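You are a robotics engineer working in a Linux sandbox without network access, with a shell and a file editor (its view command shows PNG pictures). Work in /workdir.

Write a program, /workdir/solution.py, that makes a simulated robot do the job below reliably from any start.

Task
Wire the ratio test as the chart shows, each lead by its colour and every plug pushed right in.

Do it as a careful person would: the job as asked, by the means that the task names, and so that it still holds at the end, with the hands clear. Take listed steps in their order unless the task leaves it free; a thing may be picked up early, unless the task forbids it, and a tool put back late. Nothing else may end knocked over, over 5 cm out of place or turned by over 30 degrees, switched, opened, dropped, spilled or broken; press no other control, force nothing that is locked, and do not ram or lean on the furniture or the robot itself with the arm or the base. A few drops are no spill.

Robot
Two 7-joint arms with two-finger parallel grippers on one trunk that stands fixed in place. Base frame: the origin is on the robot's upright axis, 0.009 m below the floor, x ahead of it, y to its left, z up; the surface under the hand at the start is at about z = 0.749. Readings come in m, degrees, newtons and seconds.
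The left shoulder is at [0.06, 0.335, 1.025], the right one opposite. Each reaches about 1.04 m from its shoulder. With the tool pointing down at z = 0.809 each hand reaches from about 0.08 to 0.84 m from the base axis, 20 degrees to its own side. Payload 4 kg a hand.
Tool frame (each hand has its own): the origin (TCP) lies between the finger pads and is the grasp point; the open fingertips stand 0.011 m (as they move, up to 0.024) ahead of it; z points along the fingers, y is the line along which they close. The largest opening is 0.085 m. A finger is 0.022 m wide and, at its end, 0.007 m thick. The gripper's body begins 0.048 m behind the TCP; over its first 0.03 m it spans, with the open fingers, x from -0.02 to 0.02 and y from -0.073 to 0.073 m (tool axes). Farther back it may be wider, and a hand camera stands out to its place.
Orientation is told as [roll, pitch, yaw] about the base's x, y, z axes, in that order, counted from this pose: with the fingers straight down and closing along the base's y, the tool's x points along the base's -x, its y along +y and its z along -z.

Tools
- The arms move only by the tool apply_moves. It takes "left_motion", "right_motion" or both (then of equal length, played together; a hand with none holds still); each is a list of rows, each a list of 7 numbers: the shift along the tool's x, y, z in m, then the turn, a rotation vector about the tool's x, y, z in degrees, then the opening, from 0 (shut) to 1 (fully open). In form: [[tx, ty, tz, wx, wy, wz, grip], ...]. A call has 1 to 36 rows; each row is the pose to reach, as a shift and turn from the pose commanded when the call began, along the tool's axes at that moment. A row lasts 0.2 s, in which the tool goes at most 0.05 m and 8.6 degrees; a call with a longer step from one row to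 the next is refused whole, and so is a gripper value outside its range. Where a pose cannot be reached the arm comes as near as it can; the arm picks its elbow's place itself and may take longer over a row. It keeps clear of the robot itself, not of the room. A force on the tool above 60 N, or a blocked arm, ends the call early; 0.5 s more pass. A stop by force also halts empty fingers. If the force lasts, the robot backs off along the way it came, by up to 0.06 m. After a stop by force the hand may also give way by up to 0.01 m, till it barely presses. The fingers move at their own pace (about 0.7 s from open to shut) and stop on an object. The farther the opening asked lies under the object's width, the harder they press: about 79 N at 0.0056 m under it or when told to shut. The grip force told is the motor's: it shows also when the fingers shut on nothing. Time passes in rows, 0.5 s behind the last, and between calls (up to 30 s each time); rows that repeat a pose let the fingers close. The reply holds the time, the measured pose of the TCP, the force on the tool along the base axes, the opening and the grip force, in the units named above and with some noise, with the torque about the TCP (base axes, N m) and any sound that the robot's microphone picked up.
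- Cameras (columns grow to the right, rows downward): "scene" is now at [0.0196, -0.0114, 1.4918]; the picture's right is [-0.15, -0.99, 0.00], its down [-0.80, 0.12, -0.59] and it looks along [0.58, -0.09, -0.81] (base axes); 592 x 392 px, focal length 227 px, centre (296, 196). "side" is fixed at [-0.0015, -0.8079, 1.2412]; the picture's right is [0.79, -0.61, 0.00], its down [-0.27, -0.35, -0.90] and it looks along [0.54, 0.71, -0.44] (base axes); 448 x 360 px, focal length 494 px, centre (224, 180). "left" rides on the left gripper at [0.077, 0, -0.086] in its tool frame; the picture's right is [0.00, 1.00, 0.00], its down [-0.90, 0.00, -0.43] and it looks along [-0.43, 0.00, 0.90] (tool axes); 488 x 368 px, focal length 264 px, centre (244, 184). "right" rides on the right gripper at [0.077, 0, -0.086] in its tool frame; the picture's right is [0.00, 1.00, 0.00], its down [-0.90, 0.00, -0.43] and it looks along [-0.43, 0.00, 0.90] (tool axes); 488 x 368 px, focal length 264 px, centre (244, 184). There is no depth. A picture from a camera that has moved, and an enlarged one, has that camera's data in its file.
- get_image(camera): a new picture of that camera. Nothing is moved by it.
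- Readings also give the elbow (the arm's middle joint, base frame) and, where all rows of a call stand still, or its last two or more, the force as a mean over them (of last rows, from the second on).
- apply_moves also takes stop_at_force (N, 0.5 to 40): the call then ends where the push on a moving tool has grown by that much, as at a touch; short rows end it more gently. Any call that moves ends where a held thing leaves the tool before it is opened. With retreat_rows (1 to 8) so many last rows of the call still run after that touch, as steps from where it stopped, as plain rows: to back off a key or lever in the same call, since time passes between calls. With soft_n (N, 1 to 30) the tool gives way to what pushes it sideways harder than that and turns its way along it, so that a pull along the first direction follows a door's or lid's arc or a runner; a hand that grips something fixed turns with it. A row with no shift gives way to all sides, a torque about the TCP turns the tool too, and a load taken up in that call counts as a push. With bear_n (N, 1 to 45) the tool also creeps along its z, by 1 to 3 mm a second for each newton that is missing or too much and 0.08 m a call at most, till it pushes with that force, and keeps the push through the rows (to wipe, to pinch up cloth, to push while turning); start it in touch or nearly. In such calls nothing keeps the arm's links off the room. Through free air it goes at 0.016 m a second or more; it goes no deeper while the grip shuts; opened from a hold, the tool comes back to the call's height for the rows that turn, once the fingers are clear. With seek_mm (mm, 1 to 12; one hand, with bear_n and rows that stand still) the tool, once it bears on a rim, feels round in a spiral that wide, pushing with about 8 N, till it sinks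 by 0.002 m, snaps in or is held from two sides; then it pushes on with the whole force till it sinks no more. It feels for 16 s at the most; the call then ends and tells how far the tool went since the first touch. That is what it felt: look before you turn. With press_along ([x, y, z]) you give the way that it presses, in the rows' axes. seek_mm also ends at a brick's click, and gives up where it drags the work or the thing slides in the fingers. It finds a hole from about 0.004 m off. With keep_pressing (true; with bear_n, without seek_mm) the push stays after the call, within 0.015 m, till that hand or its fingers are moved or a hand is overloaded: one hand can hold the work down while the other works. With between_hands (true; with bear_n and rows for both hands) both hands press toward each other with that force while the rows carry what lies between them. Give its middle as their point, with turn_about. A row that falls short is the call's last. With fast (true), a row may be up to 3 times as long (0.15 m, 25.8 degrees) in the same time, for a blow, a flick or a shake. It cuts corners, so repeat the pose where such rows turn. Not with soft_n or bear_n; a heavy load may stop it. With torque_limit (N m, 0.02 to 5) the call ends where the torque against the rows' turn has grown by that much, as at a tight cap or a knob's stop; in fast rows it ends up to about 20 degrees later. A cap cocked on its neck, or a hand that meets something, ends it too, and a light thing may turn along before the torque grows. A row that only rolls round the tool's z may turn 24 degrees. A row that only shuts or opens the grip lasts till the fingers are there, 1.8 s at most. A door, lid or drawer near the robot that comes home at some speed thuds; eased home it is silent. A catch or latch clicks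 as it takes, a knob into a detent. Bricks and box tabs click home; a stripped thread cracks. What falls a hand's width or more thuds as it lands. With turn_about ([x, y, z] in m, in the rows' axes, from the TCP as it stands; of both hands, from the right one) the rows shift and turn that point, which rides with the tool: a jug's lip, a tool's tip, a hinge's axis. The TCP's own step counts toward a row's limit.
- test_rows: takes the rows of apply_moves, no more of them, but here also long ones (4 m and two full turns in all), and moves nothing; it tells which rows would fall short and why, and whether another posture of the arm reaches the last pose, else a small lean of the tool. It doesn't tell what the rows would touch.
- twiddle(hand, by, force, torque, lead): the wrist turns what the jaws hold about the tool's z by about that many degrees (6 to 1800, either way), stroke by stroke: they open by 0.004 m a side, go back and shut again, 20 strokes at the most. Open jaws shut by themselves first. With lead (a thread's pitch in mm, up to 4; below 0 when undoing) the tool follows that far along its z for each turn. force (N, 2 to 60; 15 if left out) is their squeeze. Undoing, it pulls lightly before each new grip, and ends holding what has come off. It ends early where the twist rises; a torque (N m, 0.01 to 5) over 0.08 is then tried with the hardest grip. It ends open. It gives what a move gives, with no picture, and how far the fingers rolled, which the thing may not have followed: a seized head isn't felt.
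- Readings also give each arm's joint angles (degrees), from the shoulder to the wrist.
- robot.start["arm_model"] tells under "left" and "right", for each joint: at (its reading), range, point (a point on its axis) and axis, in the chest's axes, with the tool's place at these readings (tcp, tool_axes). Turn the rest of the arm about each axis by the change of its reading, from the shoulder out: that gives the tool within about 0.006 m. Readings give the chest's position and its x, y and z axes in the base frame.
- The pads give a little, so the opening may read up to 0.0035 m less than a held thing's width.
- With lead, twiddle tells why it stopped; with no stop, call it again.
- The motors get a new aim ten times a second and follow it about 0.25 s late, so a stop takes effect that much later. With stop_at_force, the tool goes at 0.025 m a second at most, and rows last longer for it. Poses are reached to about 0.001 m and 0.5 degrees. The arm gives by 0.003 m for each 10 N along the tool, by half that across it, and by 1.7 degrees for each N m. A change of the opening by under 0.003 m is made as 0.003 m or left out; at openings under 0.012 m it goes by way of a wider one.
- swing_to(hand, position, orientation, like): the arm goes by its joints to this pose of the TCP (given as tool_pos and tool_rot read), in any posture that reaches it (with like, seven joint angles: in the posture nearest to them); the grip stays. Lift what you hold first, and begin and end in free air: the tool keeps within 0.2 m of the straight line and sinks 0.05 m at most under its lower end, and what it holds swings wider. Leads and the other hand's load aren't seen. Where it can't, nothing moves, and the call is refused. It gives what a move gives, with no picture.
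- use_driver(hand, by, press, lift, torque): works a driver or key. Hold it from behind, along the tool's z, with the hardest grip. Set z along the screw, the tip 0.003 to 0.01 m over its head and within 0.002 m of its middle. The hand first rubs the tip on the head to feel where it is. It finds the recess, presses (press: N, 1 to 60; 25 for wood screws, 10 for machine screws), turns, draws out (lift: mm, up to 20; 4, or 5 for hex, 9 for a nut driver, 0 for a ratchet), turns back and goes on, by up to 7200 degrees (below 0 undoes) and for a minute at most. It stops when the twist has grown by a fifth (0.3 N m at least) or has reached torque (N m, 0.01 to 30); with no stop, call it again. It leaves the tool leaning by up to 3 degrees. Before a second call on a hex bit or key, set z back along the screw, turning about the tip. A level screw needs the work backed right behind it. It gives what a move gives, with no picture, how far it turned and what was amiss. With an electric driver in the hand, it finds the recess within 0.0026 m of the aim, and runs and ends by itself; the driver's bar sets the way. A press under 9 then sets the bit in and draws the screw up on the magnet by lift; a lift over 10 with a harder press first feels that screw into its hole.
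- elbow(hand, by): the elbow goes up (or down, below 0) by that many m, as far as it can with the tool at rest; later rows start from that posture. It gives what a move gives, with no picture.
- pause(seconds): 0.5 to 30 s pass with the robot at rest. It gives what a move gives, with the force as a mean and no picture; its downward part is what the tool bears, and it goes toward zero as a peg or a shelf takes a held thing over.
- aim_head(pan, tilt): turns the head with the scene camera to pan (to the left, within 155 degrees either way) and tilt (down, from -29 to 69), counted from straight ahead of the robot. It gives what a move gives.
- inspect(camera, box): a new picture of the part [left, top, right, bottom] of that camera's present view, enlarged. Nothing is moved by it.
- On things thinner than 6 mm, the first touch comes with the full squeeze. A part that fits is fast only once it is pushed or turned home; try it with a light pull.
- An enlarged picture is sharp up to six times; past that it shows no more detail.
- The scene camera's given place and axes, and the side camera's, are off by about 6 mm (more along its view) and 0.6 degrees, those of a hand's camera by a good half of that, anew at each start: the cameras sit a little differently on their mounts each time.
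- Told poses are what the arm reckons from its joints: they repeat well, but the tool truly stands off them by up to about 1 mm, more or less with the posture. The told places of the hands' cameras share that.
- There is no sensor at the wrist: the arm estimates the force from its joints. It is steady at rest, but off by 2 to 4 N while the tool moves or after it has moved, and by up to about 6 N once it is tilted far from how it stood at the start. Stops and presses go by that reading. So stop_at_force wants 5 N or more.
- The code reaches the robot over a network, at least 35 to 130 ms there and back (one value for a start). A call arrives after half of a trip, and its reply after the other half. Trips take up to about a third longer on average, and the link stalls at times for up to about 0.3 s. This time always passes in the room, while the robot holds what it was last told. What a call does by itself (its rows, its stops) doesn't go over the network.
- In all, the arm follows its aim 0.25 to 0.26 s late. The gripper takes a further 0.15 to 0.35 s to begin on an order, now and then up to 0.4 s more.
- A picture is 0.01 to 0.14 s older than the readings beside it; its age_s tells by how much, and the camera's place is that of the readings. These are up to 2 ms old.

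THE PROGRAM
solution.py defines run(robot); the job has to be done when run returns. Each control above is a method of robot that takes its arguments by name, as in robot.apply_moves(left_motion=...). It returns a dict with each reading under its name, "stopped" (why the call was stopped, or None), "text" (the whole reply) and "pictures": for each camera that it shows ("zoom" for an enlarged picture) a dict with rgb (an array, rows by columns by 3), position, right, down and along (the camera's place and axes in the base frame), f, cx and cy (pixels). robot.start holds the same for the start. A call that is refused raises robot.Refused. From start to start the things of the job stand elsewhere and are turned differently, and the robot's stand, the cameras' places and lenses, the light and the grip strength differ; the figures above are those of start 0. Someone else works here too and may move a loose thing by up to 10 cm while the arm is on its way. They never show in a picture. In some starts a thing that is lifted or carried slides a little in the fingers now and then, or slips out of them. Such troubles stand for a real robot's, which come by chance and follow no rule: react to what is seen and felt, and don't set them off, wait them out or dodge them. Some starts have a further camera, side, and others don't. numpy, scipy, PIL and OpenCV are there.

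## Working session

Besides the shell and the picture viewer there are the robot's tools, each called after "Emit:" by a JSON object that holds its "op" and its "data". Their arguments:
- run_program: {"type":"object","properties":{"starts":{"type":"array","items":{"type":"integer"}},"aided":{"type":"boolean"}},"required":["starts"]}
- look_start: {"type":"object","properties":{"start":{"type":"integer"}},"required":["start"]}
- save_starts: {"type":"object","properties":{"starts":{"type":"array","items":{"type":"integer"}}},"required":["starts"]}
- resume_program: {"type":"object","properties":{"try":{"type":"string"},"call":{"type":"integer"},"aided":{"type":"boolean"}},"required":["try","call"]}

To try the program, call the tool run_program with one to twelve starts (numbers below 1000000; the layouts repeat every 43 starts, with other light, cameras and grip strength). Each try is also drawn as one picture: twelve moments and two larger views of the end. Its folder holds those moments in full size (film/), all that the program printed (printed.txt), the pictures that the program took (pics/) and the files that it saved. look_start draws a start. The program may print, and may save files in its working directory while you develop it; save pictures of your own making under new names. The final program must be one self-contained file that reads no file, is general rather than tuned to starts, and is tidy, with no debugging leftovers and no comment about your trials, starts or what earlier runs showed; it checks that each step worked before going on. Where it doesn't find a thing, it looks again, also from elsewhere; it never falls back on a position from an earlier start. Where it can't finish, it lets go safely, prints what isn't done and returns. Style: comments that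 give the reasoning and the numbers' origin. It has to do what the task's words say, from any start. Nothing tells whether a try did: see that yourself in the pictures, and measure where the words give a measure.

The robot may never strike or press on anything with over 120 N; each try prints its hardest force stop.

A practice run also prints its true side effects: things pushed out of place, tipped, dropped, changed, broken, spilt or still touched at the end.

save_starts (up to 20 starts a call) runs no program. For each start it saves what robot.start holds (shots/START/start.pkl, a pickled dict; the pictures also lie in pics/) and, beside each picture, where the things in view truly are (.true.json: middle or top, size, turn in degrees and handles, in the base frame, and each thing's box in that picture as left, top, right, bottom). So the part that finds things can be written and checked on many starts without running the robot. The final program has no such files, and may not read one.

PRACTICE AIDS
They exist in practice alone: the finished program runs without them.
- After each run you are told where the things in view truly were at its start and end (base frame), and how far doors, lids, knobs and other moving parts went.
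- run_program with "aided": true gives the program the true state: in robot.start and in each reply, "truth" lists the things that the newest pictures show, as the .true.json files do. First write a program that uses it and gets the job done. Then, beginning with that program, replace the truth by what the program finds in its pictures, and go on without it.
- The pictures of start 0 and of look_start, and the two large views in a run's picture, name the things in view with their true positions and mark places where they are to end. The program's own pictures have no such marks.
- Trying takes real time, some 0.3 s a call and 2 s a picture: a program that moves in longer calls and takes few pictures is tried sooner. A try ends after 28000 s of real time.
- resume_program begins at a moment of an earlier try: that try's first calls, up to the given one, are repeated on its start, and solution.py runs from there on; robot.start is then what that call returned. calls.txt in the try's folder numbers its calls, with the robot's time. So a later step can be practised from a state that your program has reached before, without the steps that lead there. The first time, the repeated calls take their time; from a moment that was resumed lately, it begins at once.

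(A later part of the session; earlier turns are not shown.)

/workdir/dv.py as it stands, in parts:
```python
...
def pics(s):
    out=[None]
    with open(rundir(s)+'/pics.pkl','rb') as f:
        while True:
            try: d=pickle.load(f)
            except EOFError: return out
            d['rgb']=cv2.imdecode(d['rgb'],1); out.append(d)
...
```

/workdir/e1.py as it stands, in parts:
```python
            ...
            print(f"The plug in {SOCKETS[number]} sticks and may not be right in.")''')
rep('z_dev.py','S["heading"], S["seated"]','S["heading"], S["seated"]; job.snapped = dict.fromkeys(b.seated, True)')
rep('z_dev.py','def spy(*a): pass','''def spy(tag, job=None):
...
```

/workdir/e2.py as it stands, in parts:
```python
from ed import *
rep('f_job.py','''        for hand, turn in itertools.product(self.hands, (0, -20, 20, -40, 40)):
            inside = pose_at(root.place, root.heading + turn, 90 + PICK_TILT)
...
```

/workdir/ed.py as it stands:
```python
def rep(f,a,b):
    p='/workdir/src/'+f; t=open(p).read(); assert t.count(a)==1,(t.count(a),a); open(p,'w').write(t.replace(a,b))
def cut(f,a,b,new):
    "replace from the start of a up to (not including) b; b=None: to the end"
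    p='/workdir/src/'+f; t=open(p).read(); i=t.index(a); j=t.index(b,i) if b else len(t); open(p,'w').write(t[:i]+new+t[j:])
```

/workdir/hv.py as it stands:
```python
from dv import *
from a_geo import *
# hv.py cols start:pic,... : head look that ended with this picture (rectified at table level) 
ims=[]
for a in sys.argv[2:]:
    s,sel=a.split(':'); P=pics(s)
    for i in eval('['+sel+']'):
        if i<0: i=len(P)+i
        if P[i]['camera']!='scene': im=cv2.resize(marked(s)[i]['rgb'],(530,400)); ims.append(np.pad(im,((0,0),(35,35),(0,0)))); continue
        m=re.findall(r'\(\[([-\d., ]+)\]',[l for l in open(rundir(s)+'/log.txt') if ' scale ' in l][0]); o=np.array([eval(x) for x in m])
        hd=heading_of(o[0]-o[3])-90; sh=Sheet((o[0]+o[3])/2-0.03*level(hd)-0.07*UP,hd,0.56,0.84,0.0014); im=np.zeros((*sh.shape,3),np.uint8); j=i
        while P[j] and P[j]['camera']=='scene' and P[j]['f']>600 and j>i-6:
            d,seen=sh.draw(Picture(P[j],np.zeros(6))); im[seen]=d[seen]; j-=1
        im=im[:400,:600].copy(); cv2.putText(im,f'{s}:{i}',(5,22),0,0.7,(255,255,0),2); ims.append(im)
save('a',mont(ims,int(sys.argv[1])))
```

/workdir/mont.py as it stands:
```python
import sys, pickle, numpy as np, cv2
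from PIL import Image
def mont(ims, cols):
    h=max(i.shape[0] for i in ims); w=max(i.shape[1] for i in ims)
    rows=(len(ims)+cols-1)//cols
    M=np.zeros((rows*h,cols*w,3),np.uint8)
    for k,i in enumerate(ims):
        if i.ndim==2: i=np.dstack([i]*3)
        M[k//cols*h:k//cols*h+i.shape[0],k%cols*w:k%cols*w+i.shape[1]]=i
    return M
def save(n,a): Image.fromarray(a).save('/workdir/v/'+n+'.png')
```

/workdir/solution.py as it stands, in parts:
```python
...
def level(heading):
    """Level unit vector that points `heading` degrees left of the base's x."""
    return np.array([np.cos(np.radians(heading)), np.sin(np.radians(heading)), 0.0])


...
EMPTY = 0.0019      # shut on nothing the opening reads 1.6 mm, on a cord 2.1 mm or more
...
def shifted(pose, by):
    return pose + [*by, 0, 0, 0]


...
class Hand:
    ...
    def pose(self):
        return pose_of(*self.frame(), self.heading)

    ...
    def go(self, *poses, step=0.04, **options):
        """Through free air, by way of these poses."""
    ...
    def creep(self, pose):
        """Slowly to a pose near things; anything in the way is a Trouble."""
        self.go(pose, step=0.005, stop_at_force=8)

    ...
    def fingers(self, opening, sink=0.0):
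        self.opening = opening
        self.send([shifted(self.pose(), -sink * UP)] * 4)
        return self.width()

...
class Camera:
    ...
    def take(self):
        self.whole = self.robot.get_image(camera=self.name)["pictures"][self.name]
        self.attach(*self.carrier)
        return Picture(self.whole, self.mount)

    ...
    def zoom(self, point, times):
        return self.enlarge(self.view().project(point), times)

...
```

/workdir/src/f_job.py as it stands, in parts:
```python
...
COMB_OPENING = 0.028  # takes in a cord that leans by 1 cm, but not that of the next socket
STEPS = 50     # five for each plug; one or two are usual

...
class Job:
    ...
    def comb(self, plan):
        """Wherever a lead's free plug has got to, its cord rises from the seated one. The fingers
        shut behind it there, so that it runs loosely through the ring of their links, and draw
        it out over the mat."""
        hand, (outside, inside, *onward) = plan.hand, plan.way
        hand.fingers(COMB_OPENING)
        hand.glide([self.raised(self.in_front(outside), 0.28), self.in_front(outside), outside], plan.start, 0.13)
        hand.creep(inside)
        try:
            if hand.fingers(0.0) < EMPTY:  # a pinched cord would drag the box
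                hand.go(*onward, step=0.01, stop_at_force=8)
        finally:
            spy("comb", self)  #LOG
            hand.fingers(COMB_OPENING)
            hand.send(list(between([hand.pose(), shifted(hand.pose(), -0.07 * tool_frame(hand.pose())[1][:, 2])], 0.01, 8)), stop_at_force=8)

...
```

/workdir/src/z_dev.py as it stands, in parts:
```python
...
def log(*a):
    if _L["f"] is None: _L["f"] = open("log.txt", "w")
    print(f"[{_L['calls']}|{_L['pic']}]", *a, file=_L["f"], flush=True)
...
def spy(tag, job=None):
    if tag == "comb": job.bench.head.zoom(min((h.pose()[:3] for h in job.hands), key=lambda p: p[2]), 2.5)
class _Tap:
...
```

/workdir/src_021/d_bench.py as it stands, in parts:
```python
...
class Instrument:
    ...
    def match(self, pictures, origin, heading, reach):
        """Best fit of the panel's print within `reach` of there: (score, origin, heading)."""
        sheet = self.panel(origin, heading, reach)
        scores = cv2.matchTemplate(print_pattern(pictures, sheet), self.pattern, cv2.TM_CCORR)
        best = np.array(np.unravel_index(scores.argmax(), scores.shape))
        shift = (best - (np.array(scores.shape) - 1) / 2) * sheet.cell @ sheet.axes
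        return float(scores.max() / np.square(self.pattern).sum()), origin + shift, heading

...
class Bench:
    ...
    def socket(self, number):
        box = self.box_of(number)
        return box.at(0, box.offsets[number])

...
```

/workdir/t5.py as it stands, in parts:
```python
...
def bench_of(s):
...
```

```bash
cd /workdir && cat > lg.sh <<'EOF'
#!/bin/bash
# lg.sh RUN FROM TO : compact log lines by call number
awk -F'[][|]' -v a=$2 -v b=$3 '$2>=a && $2<=b' runs/$1/log.txt | grep -v -e MARK -e follow | sed -E 's/ +/ /g; s/\[ /[/g; s/ \]/]/g; s/\[[-0-9 ]{15,}\]//; s/stopped in row ([0-9]+) \([a-z ]+\):/STOP\1/; s/the force on the tool changed.*//' | cut -c1-${4:-150}
EOF
chmod +x lg.sh; ./lg.sh 022_start12 0 130 | grep -v swing | head -50; grep -n "plan\|zoom" runs/022_start12/log.txt | cut -c1-100
```

```text
[8|7] blue []
[8|7] plan blue 9 Cr -11.0 [0.45 0.05] [-16. 75. 0.] False
[9|7] mv r 4 [0.4 -0.619 1.05 -19.883 9.8 0.099] err [0. 0. 0. 0. 0. 0.] F [-1.5 -1.7 0.8] 0.0281  758.5
[17|7] mv r 17 [0.727 -0.161 0.86 -15.618 75. 0.] err [-0.7 -0. 0.3 -0.1 0. -0.1] F [-5.8 -1.2 -0.5] 0.0281  775.8
[18|7] mv r 4 [0.727 -0.161 0.86 -15.686 75. -0.104] err [0.8 -0.1 0. -0.1 0. 0.] F [-4.5 -0.7 -1.4] 0.0023  777.7
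[20|8] mv r 4 [0.727 -0.161 0.86 -15.786 75. -0.104] err [0.1 0. 0.1 -0. -0. 0.] F [-3.8 -1.2 -1.1] 0.0277  779.7
[21|8] mv r 8 [0.662 -0.143 0.878 -15.79 75. -0.078] err [-0.3 -0. -0.7 0. 0. -0.] F [-3.3 -2.8 -0.4] 0.0277  783.0
[22|8] mv r 5 [0.644 -0.137 0.908 -15.786 75. -0.104] err [-0.6 -0.5 0.5 -0. -0. 0.1] F [-3.7 -1.6 -0.2] 0.0277  784.6
[32|12] blue []
[32|12] plan blue 9 Cr -4.0 [0.45 0.05] [-16. 75. 0.] False
[33|12] mv r 4 [0.4 -0.619 1.05 -20.065 10. 0.197] err [0. 0. 0. 0. 0. 0.] F [-1.6 -1.2 -0.2] 0.0277  800.5
[41|12] mv r 16 [0.727 -0.161 0.86 -15.618 75. 0.] err [0. 0.6 0.8 0.1 0. -0.2] F [-4.3 -0.2 -0.9] 0.0277  818.2
[42|12] mv r 4 [0.727 -0.16 0.861 -15.48 75.001 -0.155] err [-0.3 0.5 -0.2 -0.1 -0. 0.1] F [-4.3 0. -1.] 0.0023  820.1
[44|13] mv r 4 [0.727 -0.16 0.861 -15.586 75. -0.104] err [0.1 0. 0.1 -0. -0. 0.] F [-4.1 -0.2 -0.5] 0.0284  822.1
[45|13] mv r 8 [0.662 -0.142 0.879 -15.59 75. -0.078] err [0.2 0.1 -0.6 0. 0. 0.] F [-2.2 -2.5 0.5] 0.0284  825.5
[46|13] mv r 5 [0.644 -0.136 0.908 -15.59 75. -0.078] err [0. -0.1 0.7 0.1 -0. 0.] F [-3.6 -3.2 -2.3] 0.0284  827.0
[56|17] blue []
[56|17] plan blue 9 Cr 3.0 [0.45 0.05] [-16. 75. 0.] False
[57|17] mv r 4 [0.4 -0.62 1.05 -19.9 10.2 0.] err [0.3 0.7 0.2 0.1 0.1 -0.1] F [-0.1 -0.5 -0.6] 0.0284  842.0
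[65|17] mv r 17 [0.727 -0.161 0.86 -15.618 75. 0.] err [-0. -1.3 -0.4 -0.3 -0.3 -0.1] F [-5.2 -2.2 1.2] 0.0284  859.4
[66|17] mv r 4 [0.727 -0.162 0.86 -15.882 74.701 -0.132] err [-0.3 0.8 -0.1 -0.1 -0. 0.] F [-4.1 -0.6 -0.3] 0.002  861.3
[68|18] mv r 4 [0.727 -0.161 0.859 -15.986 74.7 -0.106] err [0.1 -0.3 0.1 -0. -0.1 0.] F [-3.9 -1.6 -0.3] 0.0281  863.3
[69|18] mv r 7 [0.662 -0.143 0.878 -15.989 74.6 -0.08] err [0.1 -0.4 -0.1 0. 0. -0.] F [-2.1 -2.5 -0.4] 0.0281  866.6
[70|18] mv r 6 [0.644 -0.138 0.908 -15.986 74.6 -0.106] err [-0.1 -0.4 0.4 0.1 -0. 0.1] F [-3.4 -1.6 -0.8] 0.0281  868.4
[80|22] blue []
[80|22] plan blue 9 Cr 10.0 [0.45 0.05] [-16. 75. 0.] False
[81|22] mv r 4 [0.399 -0.62 1.05 -20.048 10. 0.295] err [0.4 0.8 0.4 0.1 0.1 -0.1] F [-1.7 0.8 -1.] 0.0281  883.9
[89|22] mv r 17 [0.727 -0.161 0.86 -15.618 75. 0.] err [0.1 0.7 -0.1 -0.2 0.1 0.] F [-4.7 -1.2 -0.9] 0.0281  901.8
[90|22] mv r 4 [0.727 -0.16 0.86 -15.8 75.1 0.] err [-0.1 0.1 -0.7 0.1 0. 0.1] F [-3.6 0.2 -1.2] 0.002  903.8
[92|23] mv r 4 [0.727 -0.16 0.859 -15.707 75.1 0.051] err [0.1 -0. 0.2 -0.1 -0.1 0.] F [-2.8 -0.5 -0.7] 0.0281  905.8
[93|23] mv r 7 [0.662 -0.142 0.877 -15.807 75. 0.052] err [0.1 -0.9 0.8 0.1 0. 0.] F [-2.9 -1.6 -1.7] 0.0281  909.1
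[94|23] mv r 5 [0.644 -0.137 0.908 -15.707 75. 0.052] err [-0.7 0.5 -0.5 -0.1 0. 0.] F [-3.4 -2.8 -2.] 0.0281  910.6
[104|27] blue []
[104|27] plan blue 9 Cr 17.0 [0.45 0.05] [-16. 75. 0.] False
[105|27] mv r 4 [0.4 -0.62 1.05 -20.165 10. 0.197] err [0.1 0.2 0.1 0.1 0. 0.] F [-1.2 0.3 0.3] 0.0281  925.9
[113|27] mv r 16 [0.727 -0.161 0.86 -15.618 75. 0.] err [-0.4 -0.8 -0.5 -0.1 -0.1 0.3] F [-3.3 -2.7 1.3] 0.0281  944.2
[114|27] mv r 4 [0.727 -0.162 0.86 -15.745 74.904 0.339] err [-0.1 0. 0. -0. 0. 0.1] F [-2.5 -1.4 0.7] 0.002  946.5
[116|28] mv r 4 [0.727 -0.162 0.86 -15.752 74.905 0.391] err [0.1 -0. 0.1 -0.1 -0. 0.] F [-2.2 -1.7 0.9] 0.0281  948.5
[117|28] mv r 7 [0.662 -0.143 0.878 -15.852 74.905 0.391] err [-0.4 0.4 0.2 0.1 0. 0.] F [-1.8 -1. -0.4] 0.0281  951.9
[118|28] mv r 5 [0.643 -0.138 0.908 -15.752 74.905 0.391] err [0.1 -0.5 0.4 0. 0. 0.] F [-3.2 -1.4 -2.1] 0.0281  953.4
6:[8|7]   plan blue 9 Cr -11.0 [0.45 0.05] [-16.  75.   0.] False
31:[32|12]   plan blue 9 Cr -4.0 [0.45 0.05] [-16.  75.   0.] False
56:[56|17]   plan blue 9 Cr 3.0 [0.45 0.05] [-16.  75.   0.] False
81:[80|22]   plan blue 9 Cr 10.0 [0.45 0.05] [-16.  75.   0.] False
106:[104|27]   plan blue 9 Cr 17.0 [0.45 0.05] [-16.  75.   0.] False
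```

```bash
cd /workdir && python3 hv.py 2 022_start12:8,7
```

```text
Traceback (most recent call last):
  File "/workdir/hv.py", line 10, in <module>
    m=re.findall(r'\(\[([-\d., ]+)\]',[l for l in open(rundir(s)+'/log.txt') if ' scale ' in l][0]); o=np.array([eval(x) for x in m])
                                      ~~~~~~~~~~~~~~~~~~~~~~~~~~~~~~~~~~~~~~~~~~~~~~~~~~~~~~~~~^^^
IndexError: list index out of range
```

View /workdir/v/a.png

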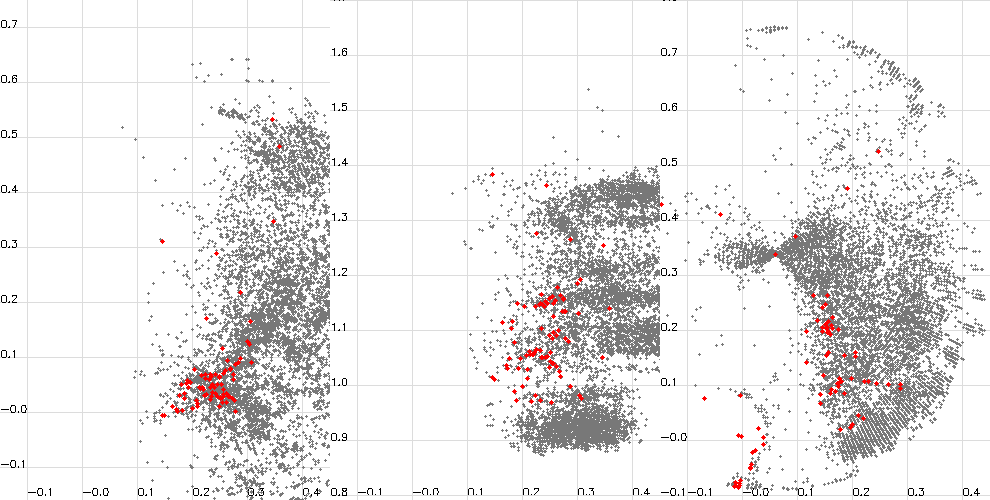

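```bash
cd /workdir && cat > pv.py <<'EOF'
from dv import *
import sys
ims=[]
for a in sys.argv[2:]:
    s,n=a.split(':'); P=pics(s); ims+=[cv2.resize(P[int(i)]['rgb'],(500,340),interpolation=cv2.INTER_AREA) for i in n.split(',')]
c=int(sys.argv[1]); ims+=[0*ims[0]]*(-len(ims)%c)
cv2.imwrite('v/a.png',np.vstack([np.hstack(ims[i:i+c]) for i in range(0,len(ims),c)])[...,::-1])
EOF
python3 pv.py 2 022_start12:8,6
```

```text
(no output)
```

View /workdir/v/a.png

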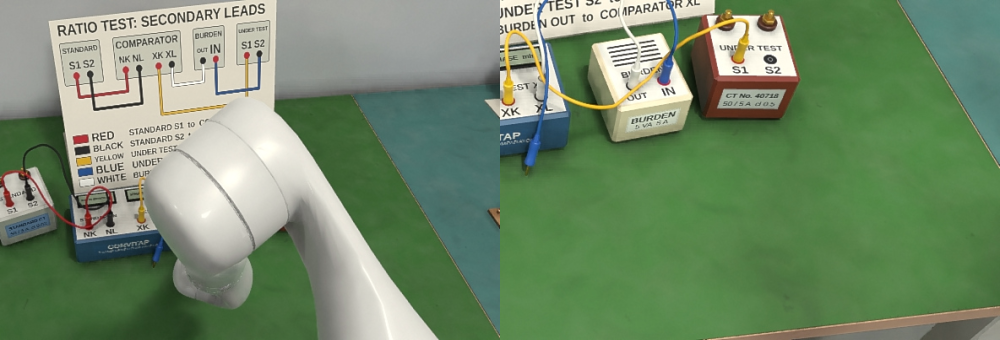

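```bash
cd /workdir && cat > e3.py <<'EOF'
from ed import *
cut('f_job.py','''        hand.creep(inside)
''','''        finally:''','''        try:
            for deeper in (0.0, 0.01, 0.02):
                hand.creep(shifted(inside, deeper * level(inside[3])))
                if hand.fingers(0.0) < EMPTY:  # else the pads pinch a cord, which would drag its box
                    spy("comb", hand)  #LOG
                    return hand.go(*onward, step=0.01, stop_at_force=8)
                spy("comb", hand)  #LOG
                hand.fingers(COMB_OPENING / 2)
''')
rep('f_job.py','spy("comb", self)','spy("comb", hand)')
rep('z_dev.py','job.bench.head.zoom(min((h.pose()[:3] for h in job.hands), key=lambda p: p[2]), 2.5)','job.camera.take()')
EOF
python3 e3.py; python3 rs.py 020_start12:9; sed -i 's/^STEPS = 50/STEPS = 3/' solution.py
```

```text
1779 lines
/workdir/runs/020_start12 call 554 753.2 {6: 4, 5: 4, 4: 2, 8: 2, 7: 3, 3: 1, 1: 1, 2: 0, 0: 0}
```

Emit:
{"op": "resume_program", "data": {"try": "020_start12", "call": 554}}

```text
start 12: the program ran to its end; ended at 937 s after 128 calls; force stops 0; side effects: none; picture: runs/023_start12/film.png
truly, at the start (base frame, m): red lead middle [0.482, -0.09, 0.748]; red plug middle [0.451, 0.131, 0.751], turned 8.0 degrees; red plug middle [0.546, -0.288, 0.751], turned -137.0 degrees; black lead middle [0.397, 0.046, 0.749]; black plug middle [0.34, 0.216, 0.751], turned 167.0 degrees; black plug middle [0.464, -0.127, 0.751], turned -15.0 degrees; yellow lead middle [0.513, 0.069, 0.75]; yellow plug middle [0.49, 0.299, 0.751], turned 16.0 degrees; yellow plug middle [0.51, -0.155, 0.752], turned -120.0 degrees; blue lead middle [0.518, 0.076, 0.749]; blue plug middle [0.425, 0.28,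 0.751], turned 23.0 degrees; blue plug middle [0.604, -0.13, 0.752], turned -3.0 degrees; white lead middle [0.539, -0.015, 0.751]; white plug middle [0.459, 0.17, 0.751], turned 27.0 degrees; white plug middle [0.593, -0.206, 0.751], turned -154.0 degrees; standard transformer middle [0.675, 0.278, 0.794], turned -62.0 degrees
truly, at the end (base frame, m): red lead middle [0.627, 0.171, 0.856]; red plug middle [0.611, 0.13, 0.823], turned -156.0 degrees; black lead middle [0.683, 0.173, 0.853]; black plug middle [0.621, 0.092, 0.823], turned -149.0 degrees; yellow lead middle [0.642, -0.092, 0.867]; yellow plug middle [0.635, 0.036, 0.823], turned -21.0 degrees; yellow plug middle [0.65, -0.22, 0.833], turned -84.0 degrees; blue lead middle [0.614, -0.241, 0.902]; blue plug middle [0.683, -0.149, 0.823], turned -177.0 degrees; blue plug middle [0.661, -0.258, 0.832], turned -136.0 degrees; white lead middle [0.726, -0.067, 0.876]; white plug middle [0.645, -0.003, 0.823], turned -37.0 degrees; white plug middle [0.671, -0.111, 0.823], turned 164.0 degrees; rating plate middle [0.494, 0.73, 0.763], turned -78.0 degrees; parts block middle [0.484, 0.779, 0.754], turned -78.0 degrees; terminal cover middle [0.425, 0.915, 0.765], turned -72.0 degrees
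steps 3
```

```bash
cd /workdir && ./lg.sh 023_start12 8 75 130 | grep -v "swing" | head -36; grep -e "follow (8" -e TROUBLE runs/023_start12/log.txt;  python3 pv.py 3 023_start12:8,9,10,11,15,16
```

```text
[8|7] blue []
[8|7] plan blue 9 Cr -11.0 [0.45 0.05] [-16. 75. 0.] False
[9|7] mv r 4 [0.4 -0.619 1.05 -19.883 9.8 0.099] err [0. 0. 0. 0. 0. 0.] F [-1.6 -1.8 1.1] 0.0281  758.6
[17|7] mv r 17 [0.727 -0.161 0.86 -15.618 75. 0.] err [0.3 -0.6 0.1 0. 0. -0.1] F [-3.4 -2.3 -0.3] 0.0281  776.1
[18|7] mv r 4 [0.728 -0.161 0.86 -15.583 75.001 -0.129] err [-0.4 0.9 -0.5 -0.1 -0.2 0.5] F [-4.6 -0.9 -0.9] 0.0026  778.0
[20|8] mv r 4 [0.727 -0.16 0.86 -15.645 74.804 0.341] err [0. -0.2 0.3 -0. 0. 0.] F [-4.9 -2.4 -0.6] 0.0135  780.0
[21|8] mv r 3 [0.737 -0.163 0.86 -15.618 75. 0.] err [-0. -0.4 -0.7 -0.2 0. -0.1] F [-3.4 -0.1 -0.6] 0.0135  781.1
[22|8] mv r 4 [0.737 -0.164 0.859 -15.783 75.001 -0.129] err [-0.2 0.1 -0. -0. -0. 0.] F [-3.3 -0.1 -0.9] 0.0026  782.9
[24|9] mv r 4 [0.737 -0.164 0.859 -15.786 75. -0.104] err [0. 0.1 0.1 0. 0. 0.] F [-2.9 -0.4 -0.7] 0.0135  784.7
[25|9] mv r 3 [0.747 -0.166 0.86 -15.618 75. 0.] err [-0.1 0. 0.2 0.3 0. -0.1] F [-4. -1.6 -0.9] 0.0135  785.8
[26|9] mv r 4 [0.746 -0.166 0.86 -15.286 75. -0.104] err [-0.3 0.2 0.1 -0.1 -0. -0.] F [-4. -2. -1.] 0.0026  787.8
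[28|10] mv r 4 [0.746 -0.166 0.86 -15.386 75. -0.104] err [0.8 0.2 -0. 0.1 -0. 0.] F [-3.2 -1.5 -0.6] 0.0135  789.5
[30|11] mv r 4 [0.747 -0.166 0.86 -15.29 75. -0.078] err [-0.1 0.1 0.1 0. 0. 0.] F [-3.3 -1.7 -0.5] 0.0277  791.3
[31|11] mv r 8 [0.682 -0.148 0.878 -15.29 75. -0.078] err [-0.1 -0.4 -0.4 -0. -0. 0.] F [-1.2 -2.4 0.3] 0.0277  794.7
[32|11] mv r 5 [0.663 -0.143 0.908 -15.293 75. -0.052] err [-0.6 0.1 0. 0. 0. -0.] F [-3. -2.2 -0.9] 0.0277  796.2
[42|15] blue []
[42|15] plan blue 9 Cr -4.0 [0.45 0.05] [-16. 75. 0.] False
[43|15] mv r 4 [0.4 -0.619 1.05 -19.817 10. -0.098] err [-0.1 0. 0.1 0. 0. 0.] F [-1.2 -0.2 0.1] 0.0277  812.9
[51|15] mv r 17 [0.727 -0.161 0.86 -15.618 75. 0.] err [0.9 0.3 -0.6 -0.1 0. -0.1] F [-3.8 -2.7 -2.5] 0.0277  830.8
[52|15] mv r 4 [0.728 -0.161 0.859 -15.69 75. -0.078] err [-0.2 0.1 0.1 -0. -0. 0.] F [-3.6 -2.8 -2.3] 0.002  832.7
[54|16] mv r 4 [0.728 -0.16 0.859 -15.693 75. -0.052] err [0. 0.1 -0. -0. -0. 0.] F [-3.4 -3.4 -1.8] 0.0145  834.9
[55|16] mv r 2 [0.737 -0.163 0.86 -15.618 75. 0.] err [-0.1 0.1 0.3 -0.2 0. -0.1] F [-3.5 -2.6 -1.] 0.0145  835.9
[56|16] mv r 4 [0.737 -0.163 0.86 -15.79 75. -0.078] err [-0.1 0.1 0.1 -0. -0. 0.] F [-3.8 -2.7 -1.3] 0.002  837.6
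[58|17] mv r 4 [0.737 -0.163 0.86 -15.793 75. -0.052] err [-0. 0.2 -0. 0.6 -0. 0.] F [-3.5 -2.2 -1.3] 0.0139  839.4
[59|17] mv r 3 [0.747 -0.166 0.86 -15.618 75. 0.] err [-0.2 -0.5 -0.4 -0.1 0. -0.] F [-2.9 -1.7 -0.5] 0.0139  840.5
[60|17] mv r 4 [0.746 -0.167 0.86 -15.697 75. -0.026] err [-0.2 0.1 0. -0.1 0. 0.] F [-3.2 -1.6 -0.8] 0.0003  842.3
[62|18] mv r 36 [0.498 -0.043 0.85 5.91 46.667 0.] err [203.9 -124.3 19.6 -22.3 23.5 0.4] F [-1.1 -3.6 1.3] 0.0003  STOP6 
[64|19] mv r 4 [0.702 -0.167 0.87 -16.371 70.204 0.406] err [-0.5 3.5 0.1 0.6 0. -0.] F [-1.5 -2.1 0.5] 0.0284  847.0
[65|19] mv r 7 [0.638 -0.146 0.894 -15.771 70.204 0.406] err [49.3 -20.3 -17.4 -0. 0. 0.1] F [0.8 -6.8 -1.4] 0.0284  STOP3 
[65|19] TROUBLE STOP6 
[66|19] mv r 5 [0.669 -0.161 0.908 -15.795 70.207 0.542] err [-0.2 0.6 -3.6 -0.1 -0.3 -0.1] F [2.7 -5.1 -7.3] 0.0284  850.2
[8|7]    follow (8, 9) 0.8 0.8 [0. 0. 0.] 0.0
[42|15]    follow (8, 9) 0.86 0.86 [0. 0. 0.] 0.0
[65|19] TROUBLE stopped in row 6 (right hand): the force on the tool changed by as much as was asked; the commanded pose now lies on the row's line, as far along as the tool got
[76|23]    follow (8, 9) 0.07 0.79 [-61.7  18.3   0. ] 11.0
[128|30]    follow (8, 9) 0.58 0.6 [0. 0. 0.] 0.0
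```

View /workdir/v/a.png

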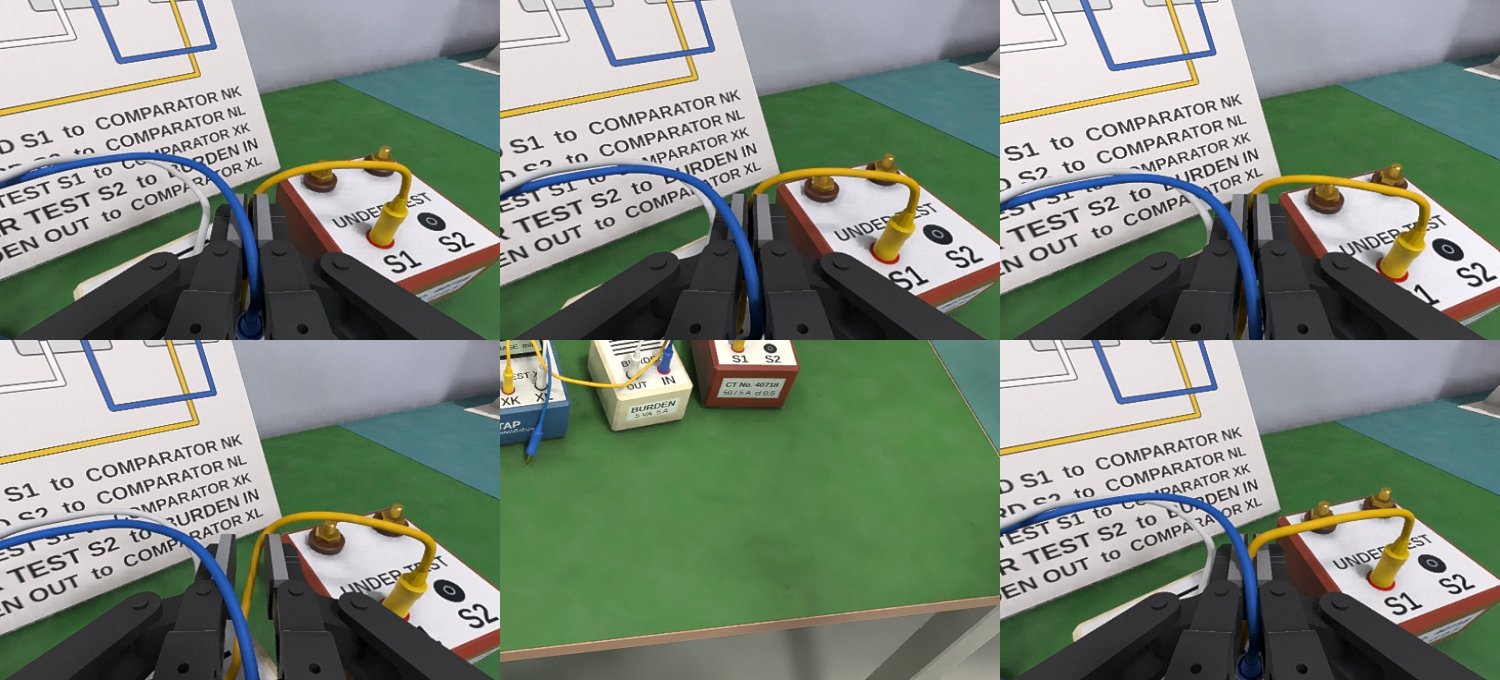

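```bash
cd /workdir && python3 hv.py 2 020_start12:53,60; ./lg.sh 020_start12 305 335 90 | grep swing | awk '{print $4,$5,$6}' | tr -d '[' | tr '\n' ';'
```

```text
0.47 0.19 0.91;0.47 0.17 0.97;0.48 0.14 1.03;0.48 0.12 1.09;0.49 0.1 1.15;0.49 0.07 1.21;0.5 0.05 1.27;0.5 0.03 1.23;0.5 0.02 1.19;0.51 -0.02 1.13;0.52 -0.05 1.07;0.53 -0.09 1.02;0.54 -0.13 0.96;0.55 -0.17 0.91;0.62 -0.16 0.9;0.68 -0.15 0.89;
```

View /workdir/v/a.png

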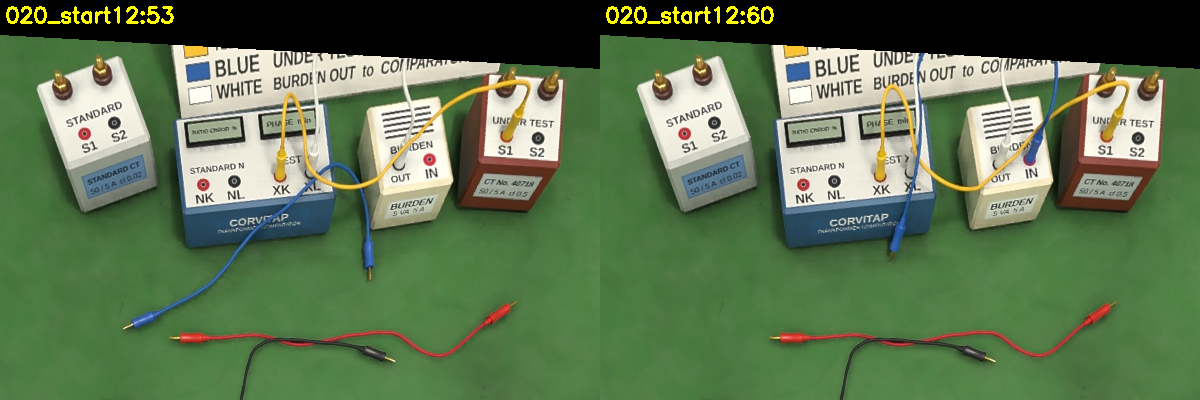

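```bash
cd /workdir && cat > ho.py <<'EOF'
import glob,re,sys,numpy as np
from t5 import *
builtins.log=lambda *a:None
rows={}
for d in sorted(glob.glob('runs/0[12]*_start*')):
    if int(d[5:8])<int(sys.argv[1]): continue
    try: L=open(d+'/log.txt').read().split('\n'); b=bench_of(d[5:])
    except Exception: continue
    for i,l in enumerate(L):
        m=re.search(r'plan (\w+) (\d) (H?)',l)
        if m: c,n,H=m[1],int(m[2]),m[3]; first=float(l.split()[5])>-5; land=None
        if 'NOTE hoist' in l: land=np.array(re.findall(r'-?\d*\.\d*',l.split('hoist')[1]),float)
        if re.search(r'home \S+ True',l) and land is not None:
            nx=next((x for x in L[i:] if re.match(r'\[\S+ %s \['%c,x)),None)
            if not nx: continue
            pl=eval(nx.split(c,1)[1]); S=b.socket(n); a,s=level(b.heading)[:2],level(b.heading+90)[:2]
            f=lambda p:'%d,%d'%(round((S[:2]-p)@a*100),round((p-S[:2])@s*100))
            rows.setdefault(c,[]).append('%s/%d %s>%s'%(d.split('start')[1],n,f(land),f(np.array(pl[0][0])) if pl and pl[0][2]>.5 else '??'))
for c in rows: print(c,' | '.join(rows[c]))
EOF
python3 ho.py 15
```

```text
Traceback (most recent call last):
  File "/workdir/ho.py", line 11, in <module>
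    if m: c,n,H=m[1],int(m[2]),m[3]; first=float(l.split()[5])>-5; land=None
                                           ~~~~~^^^^^^^^^^^^^^
ValueError: could not convert string to float: 'r'
```

```bash
cd /workdir && sed -i 's/ first=float(l.split()\[5\])>-5;//' ho.py; python3 ho.py 15
```

```text
black 1/1 12,17>9,7 | 6/3 16,23>18,24 | 7/1 12,17>33,15 | 12/3 11,18>9,21 | 13/1 15,-22>7,-26 | 17/3 12,23>11,27 | 19/3 15,-21>12,-19
blue 1/9 15,18>8,16 | 5/7 14,23>10,18 | 7/9 12,-17>9,4 | 9/9 15,22>16,24 | 12/7 15,17>?? | 13/7 15,17>14,8
white 1/5 13,-23>9,-25 | 11/5 19,-22>13,-24 | 7/6 16,-22>8,-14 | 12/6 13,-22>8,-6 | 17/6 15,-22>7,-17
yellow 9/8 12,-17>11,2
red 14/0 12,17>15,22
```

```bash
cd /workdir && sed -n 36,160p src/b_leads.py; grep -n "class Sheet" -A42 src/a_geo.py
```

```text
def label_colours(picture, sheet, wanted):
    """The sheet's cells labelled as a lead's colour, MAT or UNSEEN. Light and cast differ from
    picture to picture and from place to place, so each cell is compared with the mat round it."""
    drawn, seen = sheet.draw(picture, cv2.GaussianBlur(np.float32(picture.rgb), (0, 0), 0.7))
    seen &= wanted
    labels = np.full(sheet.shape, UNSEEN, np.uint8)
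    if seen.sum() < 200:
        return labels

    def spread(image):
        return cv2.GaussianBlur(np.float32(image), (0, 0), 0.007 / sheet.cell)
    logs, usual = np.log(drawn + 6), mat_colour(drawn[seen][::5])
    greenness = np.clip(-chroma(usual).mean(), 0.22, 0.45)
    is_mat = seen & (np.linalg.norm(chroma(drawn) - chroma(usual), axis=-1) < 0.4 * greenness)
    for _ in range(2):
        mat = (spread(logs * is_mat[..., None]) + 1e-3 * np.log(usual + 6)) / (spread(is_mat)[..., None] + 1e-3)
        red, green, blue = np.moveaxis(logs - mat, -1, 0)
        greyer = (red + blue) / 2 - green
        is_grey, is_red = greyer > 0.65 * greenness, (red - green > 0.7) & (red - blue > 0.55)
        # Each limit lies about half way between the mat and the palest look of that colour.
        labels[:] = MAT
        labels[(green - greyer < -0.65) | is_grey] = BLACK
        labels[(red > 0.5) & (blue > 0.38) & (green > 0.2)] = WHITE
        labels[ndimage.binary_dilation(is_red, iterations=2)] = MAT  # red and green blur to grey
        labels[(blue - green > 0.35) & (blue - red > 0.3)] = BLUE
        labels[is_red] = RED
        labels[(red - blue > 0.5) & (green - blue > 0.3 * (red - blue))] = YELLOW
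        is_mat = ndimage.binary_erosion(seen & (labels == MAT), iterations=2)
    # Blur widens a bright lead; its true edge is where its contrast has fallen to about half.
    contrast = np.float32(np.linalg.norm(drawn + 6 - np.exp(mat), axis=-1))
    for colour in (RED, YELLOW, BLUE, WHITE):
        own = labels == colour
        labels[own & (contrast < 0.5 * cv2.dilate(contrast * own, disc(0.007, sheet)))] = MAT
    labels[~seen] = UNSEEN
    return labels


def disc(diameter, sheet):
    size = 2 * round(diameter / sheet.cell / 2 - 0.5) + 1
    return cv2.getStructuringElement(cv2.MORPH_ELLIPSE, (size, size))


def distances(mask, sheet):
    """For each cell, how far the mask reaches round it."""
    return cv2.distanceTransform(np.uint8(mask), cv2.DIST_L2, 5) * sheet.cell


def heights_of(labels, sheet):
    """How high the things on the mat stand: what is thin is a cord, what is thick a plug."""
    heights = np.zeros(sheet.shape, np.float32)
    for colour, (width, radius) in itertools.product(range(MAT), ((0.003, CORD_RADIUS), (0.009, PLUG_RADIUS))):
        mask = cv2.morphologyEx(np.uint8(labels == colour), cv2.MORPH_OPEN, disc(width, sheet))
        heights = np.maximum(heights, np.float32(2 * radius) * mask)
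    return heights


def plug_patches():
    """Points (along, across) on a lying plug: the two halves of its body, its two flanks,
    the room beside and beyond the pin, the pin, and the cord's root."""
    def patch(along, across):
        return np.array(list(itertools.product(np.linspace(*along), across)))
    body, pin = (TAIL + 0.001, SHOULDER - 0.001, 14), (SHOULDER + 0.002, TIP - 0.002, 7)
    return [patch(body, (0.0015, 0.0035, 0.005)), patch(body, (-0.0015, -0.0035, -0.005)),
            patch(body, (-0.0105, -0.0085, 0.0085, 0.0105)),
            np.vstack([patch((SHOULDER + 0.0022, SHOULDER + 0.007, 4), (-0.005, -0.004, 0.004, 0.005)),
                       patch((TAIL - 0.006, TAIL - 0.002, 3), (-0.0055, 0.0055))]),
            patch(pin, (-0.0008, 0.0008)), patch((TIP + 0.003, TIP + 0.009, 4), (-0.001, 0.001)),
            patch((NECK - 0.008, TAIL - 0.002, 9), (-0.001, 0.001))]


def find_plugs(labels, sheet, colour, allowed):
    """Plugs of this colour lying on the sheet, the surest first."""
    def soft(mask):
        return cv2.GaussianBlur(np.float32(mask), (0, 0), 0.001 / sheet.cell)
    highlight = disc(0.007 if colour == BLACK else 0.003, sheet)
    mask = cv2.morphologyEx(np.uint8(labels == colour), cv2.MORPH_CLOSE, highlight)
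    own, gold = soft(mask), soft(labels == YELLOW) * 0.7 + soft(labels < MAT) * 0.3
    patches = plug_patches()
    points, ends = np.vstack(patches), np.cumsum([len(p) for p in patches])

    def fit(poses):
        angle = np.radians(poses[:, 2:])
        x = poses[:, :1] + points[:, 0] * np.cos(angle) - points[:, 1] * np.sin(angle)
        y = poses[:, 1:2] + points[:, 0] * np.sin(angle) + points[:, 1] * np.cos(angle)
        places = np.split(np.dstack([x, y, 0 * x]), ends[:-1], axis=1)
        left, right, flanks, corners, pin, beyond, root = (
            sheet.sample(gold if k == 4 else own, p).mean(axis=1) for k, p in enumerate(places))
        return (left * right - 0.6 * flanks - 0.9 * corners + 0.3 * pin - 0.3 * beyond + 0.3 * root) / 1.5

    def around(pose, shifts, turns):
        return pose + np.array(list(itertools.product(shifts, shifts, turns)))

    thick = cv2.GaussianBlur(np.float32(mask), (0, 0), 0.005 / sheet.cell)
    middles = [cell for cell in peaks(thick * allowed, 0.45, 0.005 / sheet.cell) if thick[tuple(cell)] < 0.97]
    found = []
    for cell in middles[:30]:
        poses = around(np.r_[sheet.point(cell)[:2], 0], np.linspace(-0.01, 0.01, 9), range(0, 360, 12))
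        for shift, turn in ((0.003, 8), (0.001, 2.5)):
            poses = around(poses[fit(poses).argmax()], np.linspace(-shift, shift, 7), np.linspace(-turn, turn, 7))
        scores = fit(poses)
        x, y, heading = poses[scores.argmax()]
        found.append(Piece(colour, np.array([x, y, sheet.middle[2]]), wrap(heading), float(scores.max()), True))
    plugs = []
    for plug in sorted(found, key=lambda plug: -plug.score):
        if plug.score > 0.35 and all(length(plug.place - other.place) > 0.02 for other in plugs):
            plugs.append(plug)
    return plugs


def find_cords(labels, sheet, colour, allowed):
    """Straight stretches of this colour's cord on the sheet, about a centimetre apart."""
    cells = np.argwhere((labels == colour) & allowed)
    points, cords = sheet.point(cells), []
    for point in points[np.unique(cells // round(0.012 / sheet.cell), axis=0, return_index=True)[1]]:
        near = points[np.linalg.norm(points - point, axis=1) < 0.014]
        if len(near) * sheet.cell ** 2 > 60e-6:  # half of what 28 mm of cord cover
            spreads, axes = np.linalg.eigh(np.cov(near[:, :2].T))
            if spreads[0] < 0.0022 ** 2 and spreads[1] > 0.007 ** 2:
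                cords.append(Piece(colour, near.mean(axis=0), heading_of(axes[:, 1]), 1.0, False))
    return cords
59:class Sheet:
60-    """A level grid on which pictures are redrawn true to scale, as if seen from above.
61-    Its rows run against `heading` and its columns to the right of it."""
62-
63-    def __init__(self, middle, heading, depth, width, cell):
64-        self.middle, self.heading, self.cell = np.array(middle, float), heading, cell
65-        self.shape = (2 * round(depth / cell / 2) + 1, 2 * round(width / cell / 2) + 1)
66-        self.half = (np.array(self.shape) - 1) / 2
67-        self.axes = np.array([level(heading + 180), level(heading - 90)])
68-
69-    def point(self, cells):
70-        return self.middle + ((np.asarray(cells) - self.half) * self.cell) @ self.axes
71-
72-    def cells(self, points):
73-        return (np.asarray(points) - self.middle) @ self.axes.T / self.cell + self.half
74-
75-    def points(self):
76-        return self.point(np.moveaxis(np.indices(self.shape), 0, -1))
77-
78-    def draw(self, picture, image=None):
79-        """The picture (or an image derived from it) on this sheet, and where it was seen."""
80-        image = np.float32(picture.rgb if image is None else image)
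81-        pixels = np.float32(picture.project(self.points()))
82-        seen = np.all((pixels >= 0) & (pixels <= np.array(image.shape[1::-1]) - 1), axis=-1)
83-        drawn = cv2.remap(image, pixels, None, cv2.INTER_LINEAR, borderMode=cv2.BORDER_REPLICATE)
84-        return drawn, seen
85-
86-    def sample(self, image, points, outside=0.0):
87-        where = np.moveaxis(self.cells(points), -1, 0)
88-        return ndimage.map_coordinates(image, where, order=1, cval=outside, output=np.float32)
89-
90-
91-def peaks(score, floor, apart):
92-    """Cells of the local maxima over `floor`, strongest first."""
93-    window = np.ones((2 * int(apart) + 1,) * 2, np.uint8)
94-    found = np.argwhere((score >= cv2.dilate(score, window)) & (score > floor))
95-    return sorted(found, key=lambda cell: -score[tuple(cell)])
96-
97-
98-def ring_means(image, cell, inner, outer, sectors):
99-    """For every cell, the image's mean in each sector of a ring round it."""
100-    reach = int(outer / cell + 1)
101-    y, x = np.mgrid[-reach:reach + 1, -reach:reach + 1]
```

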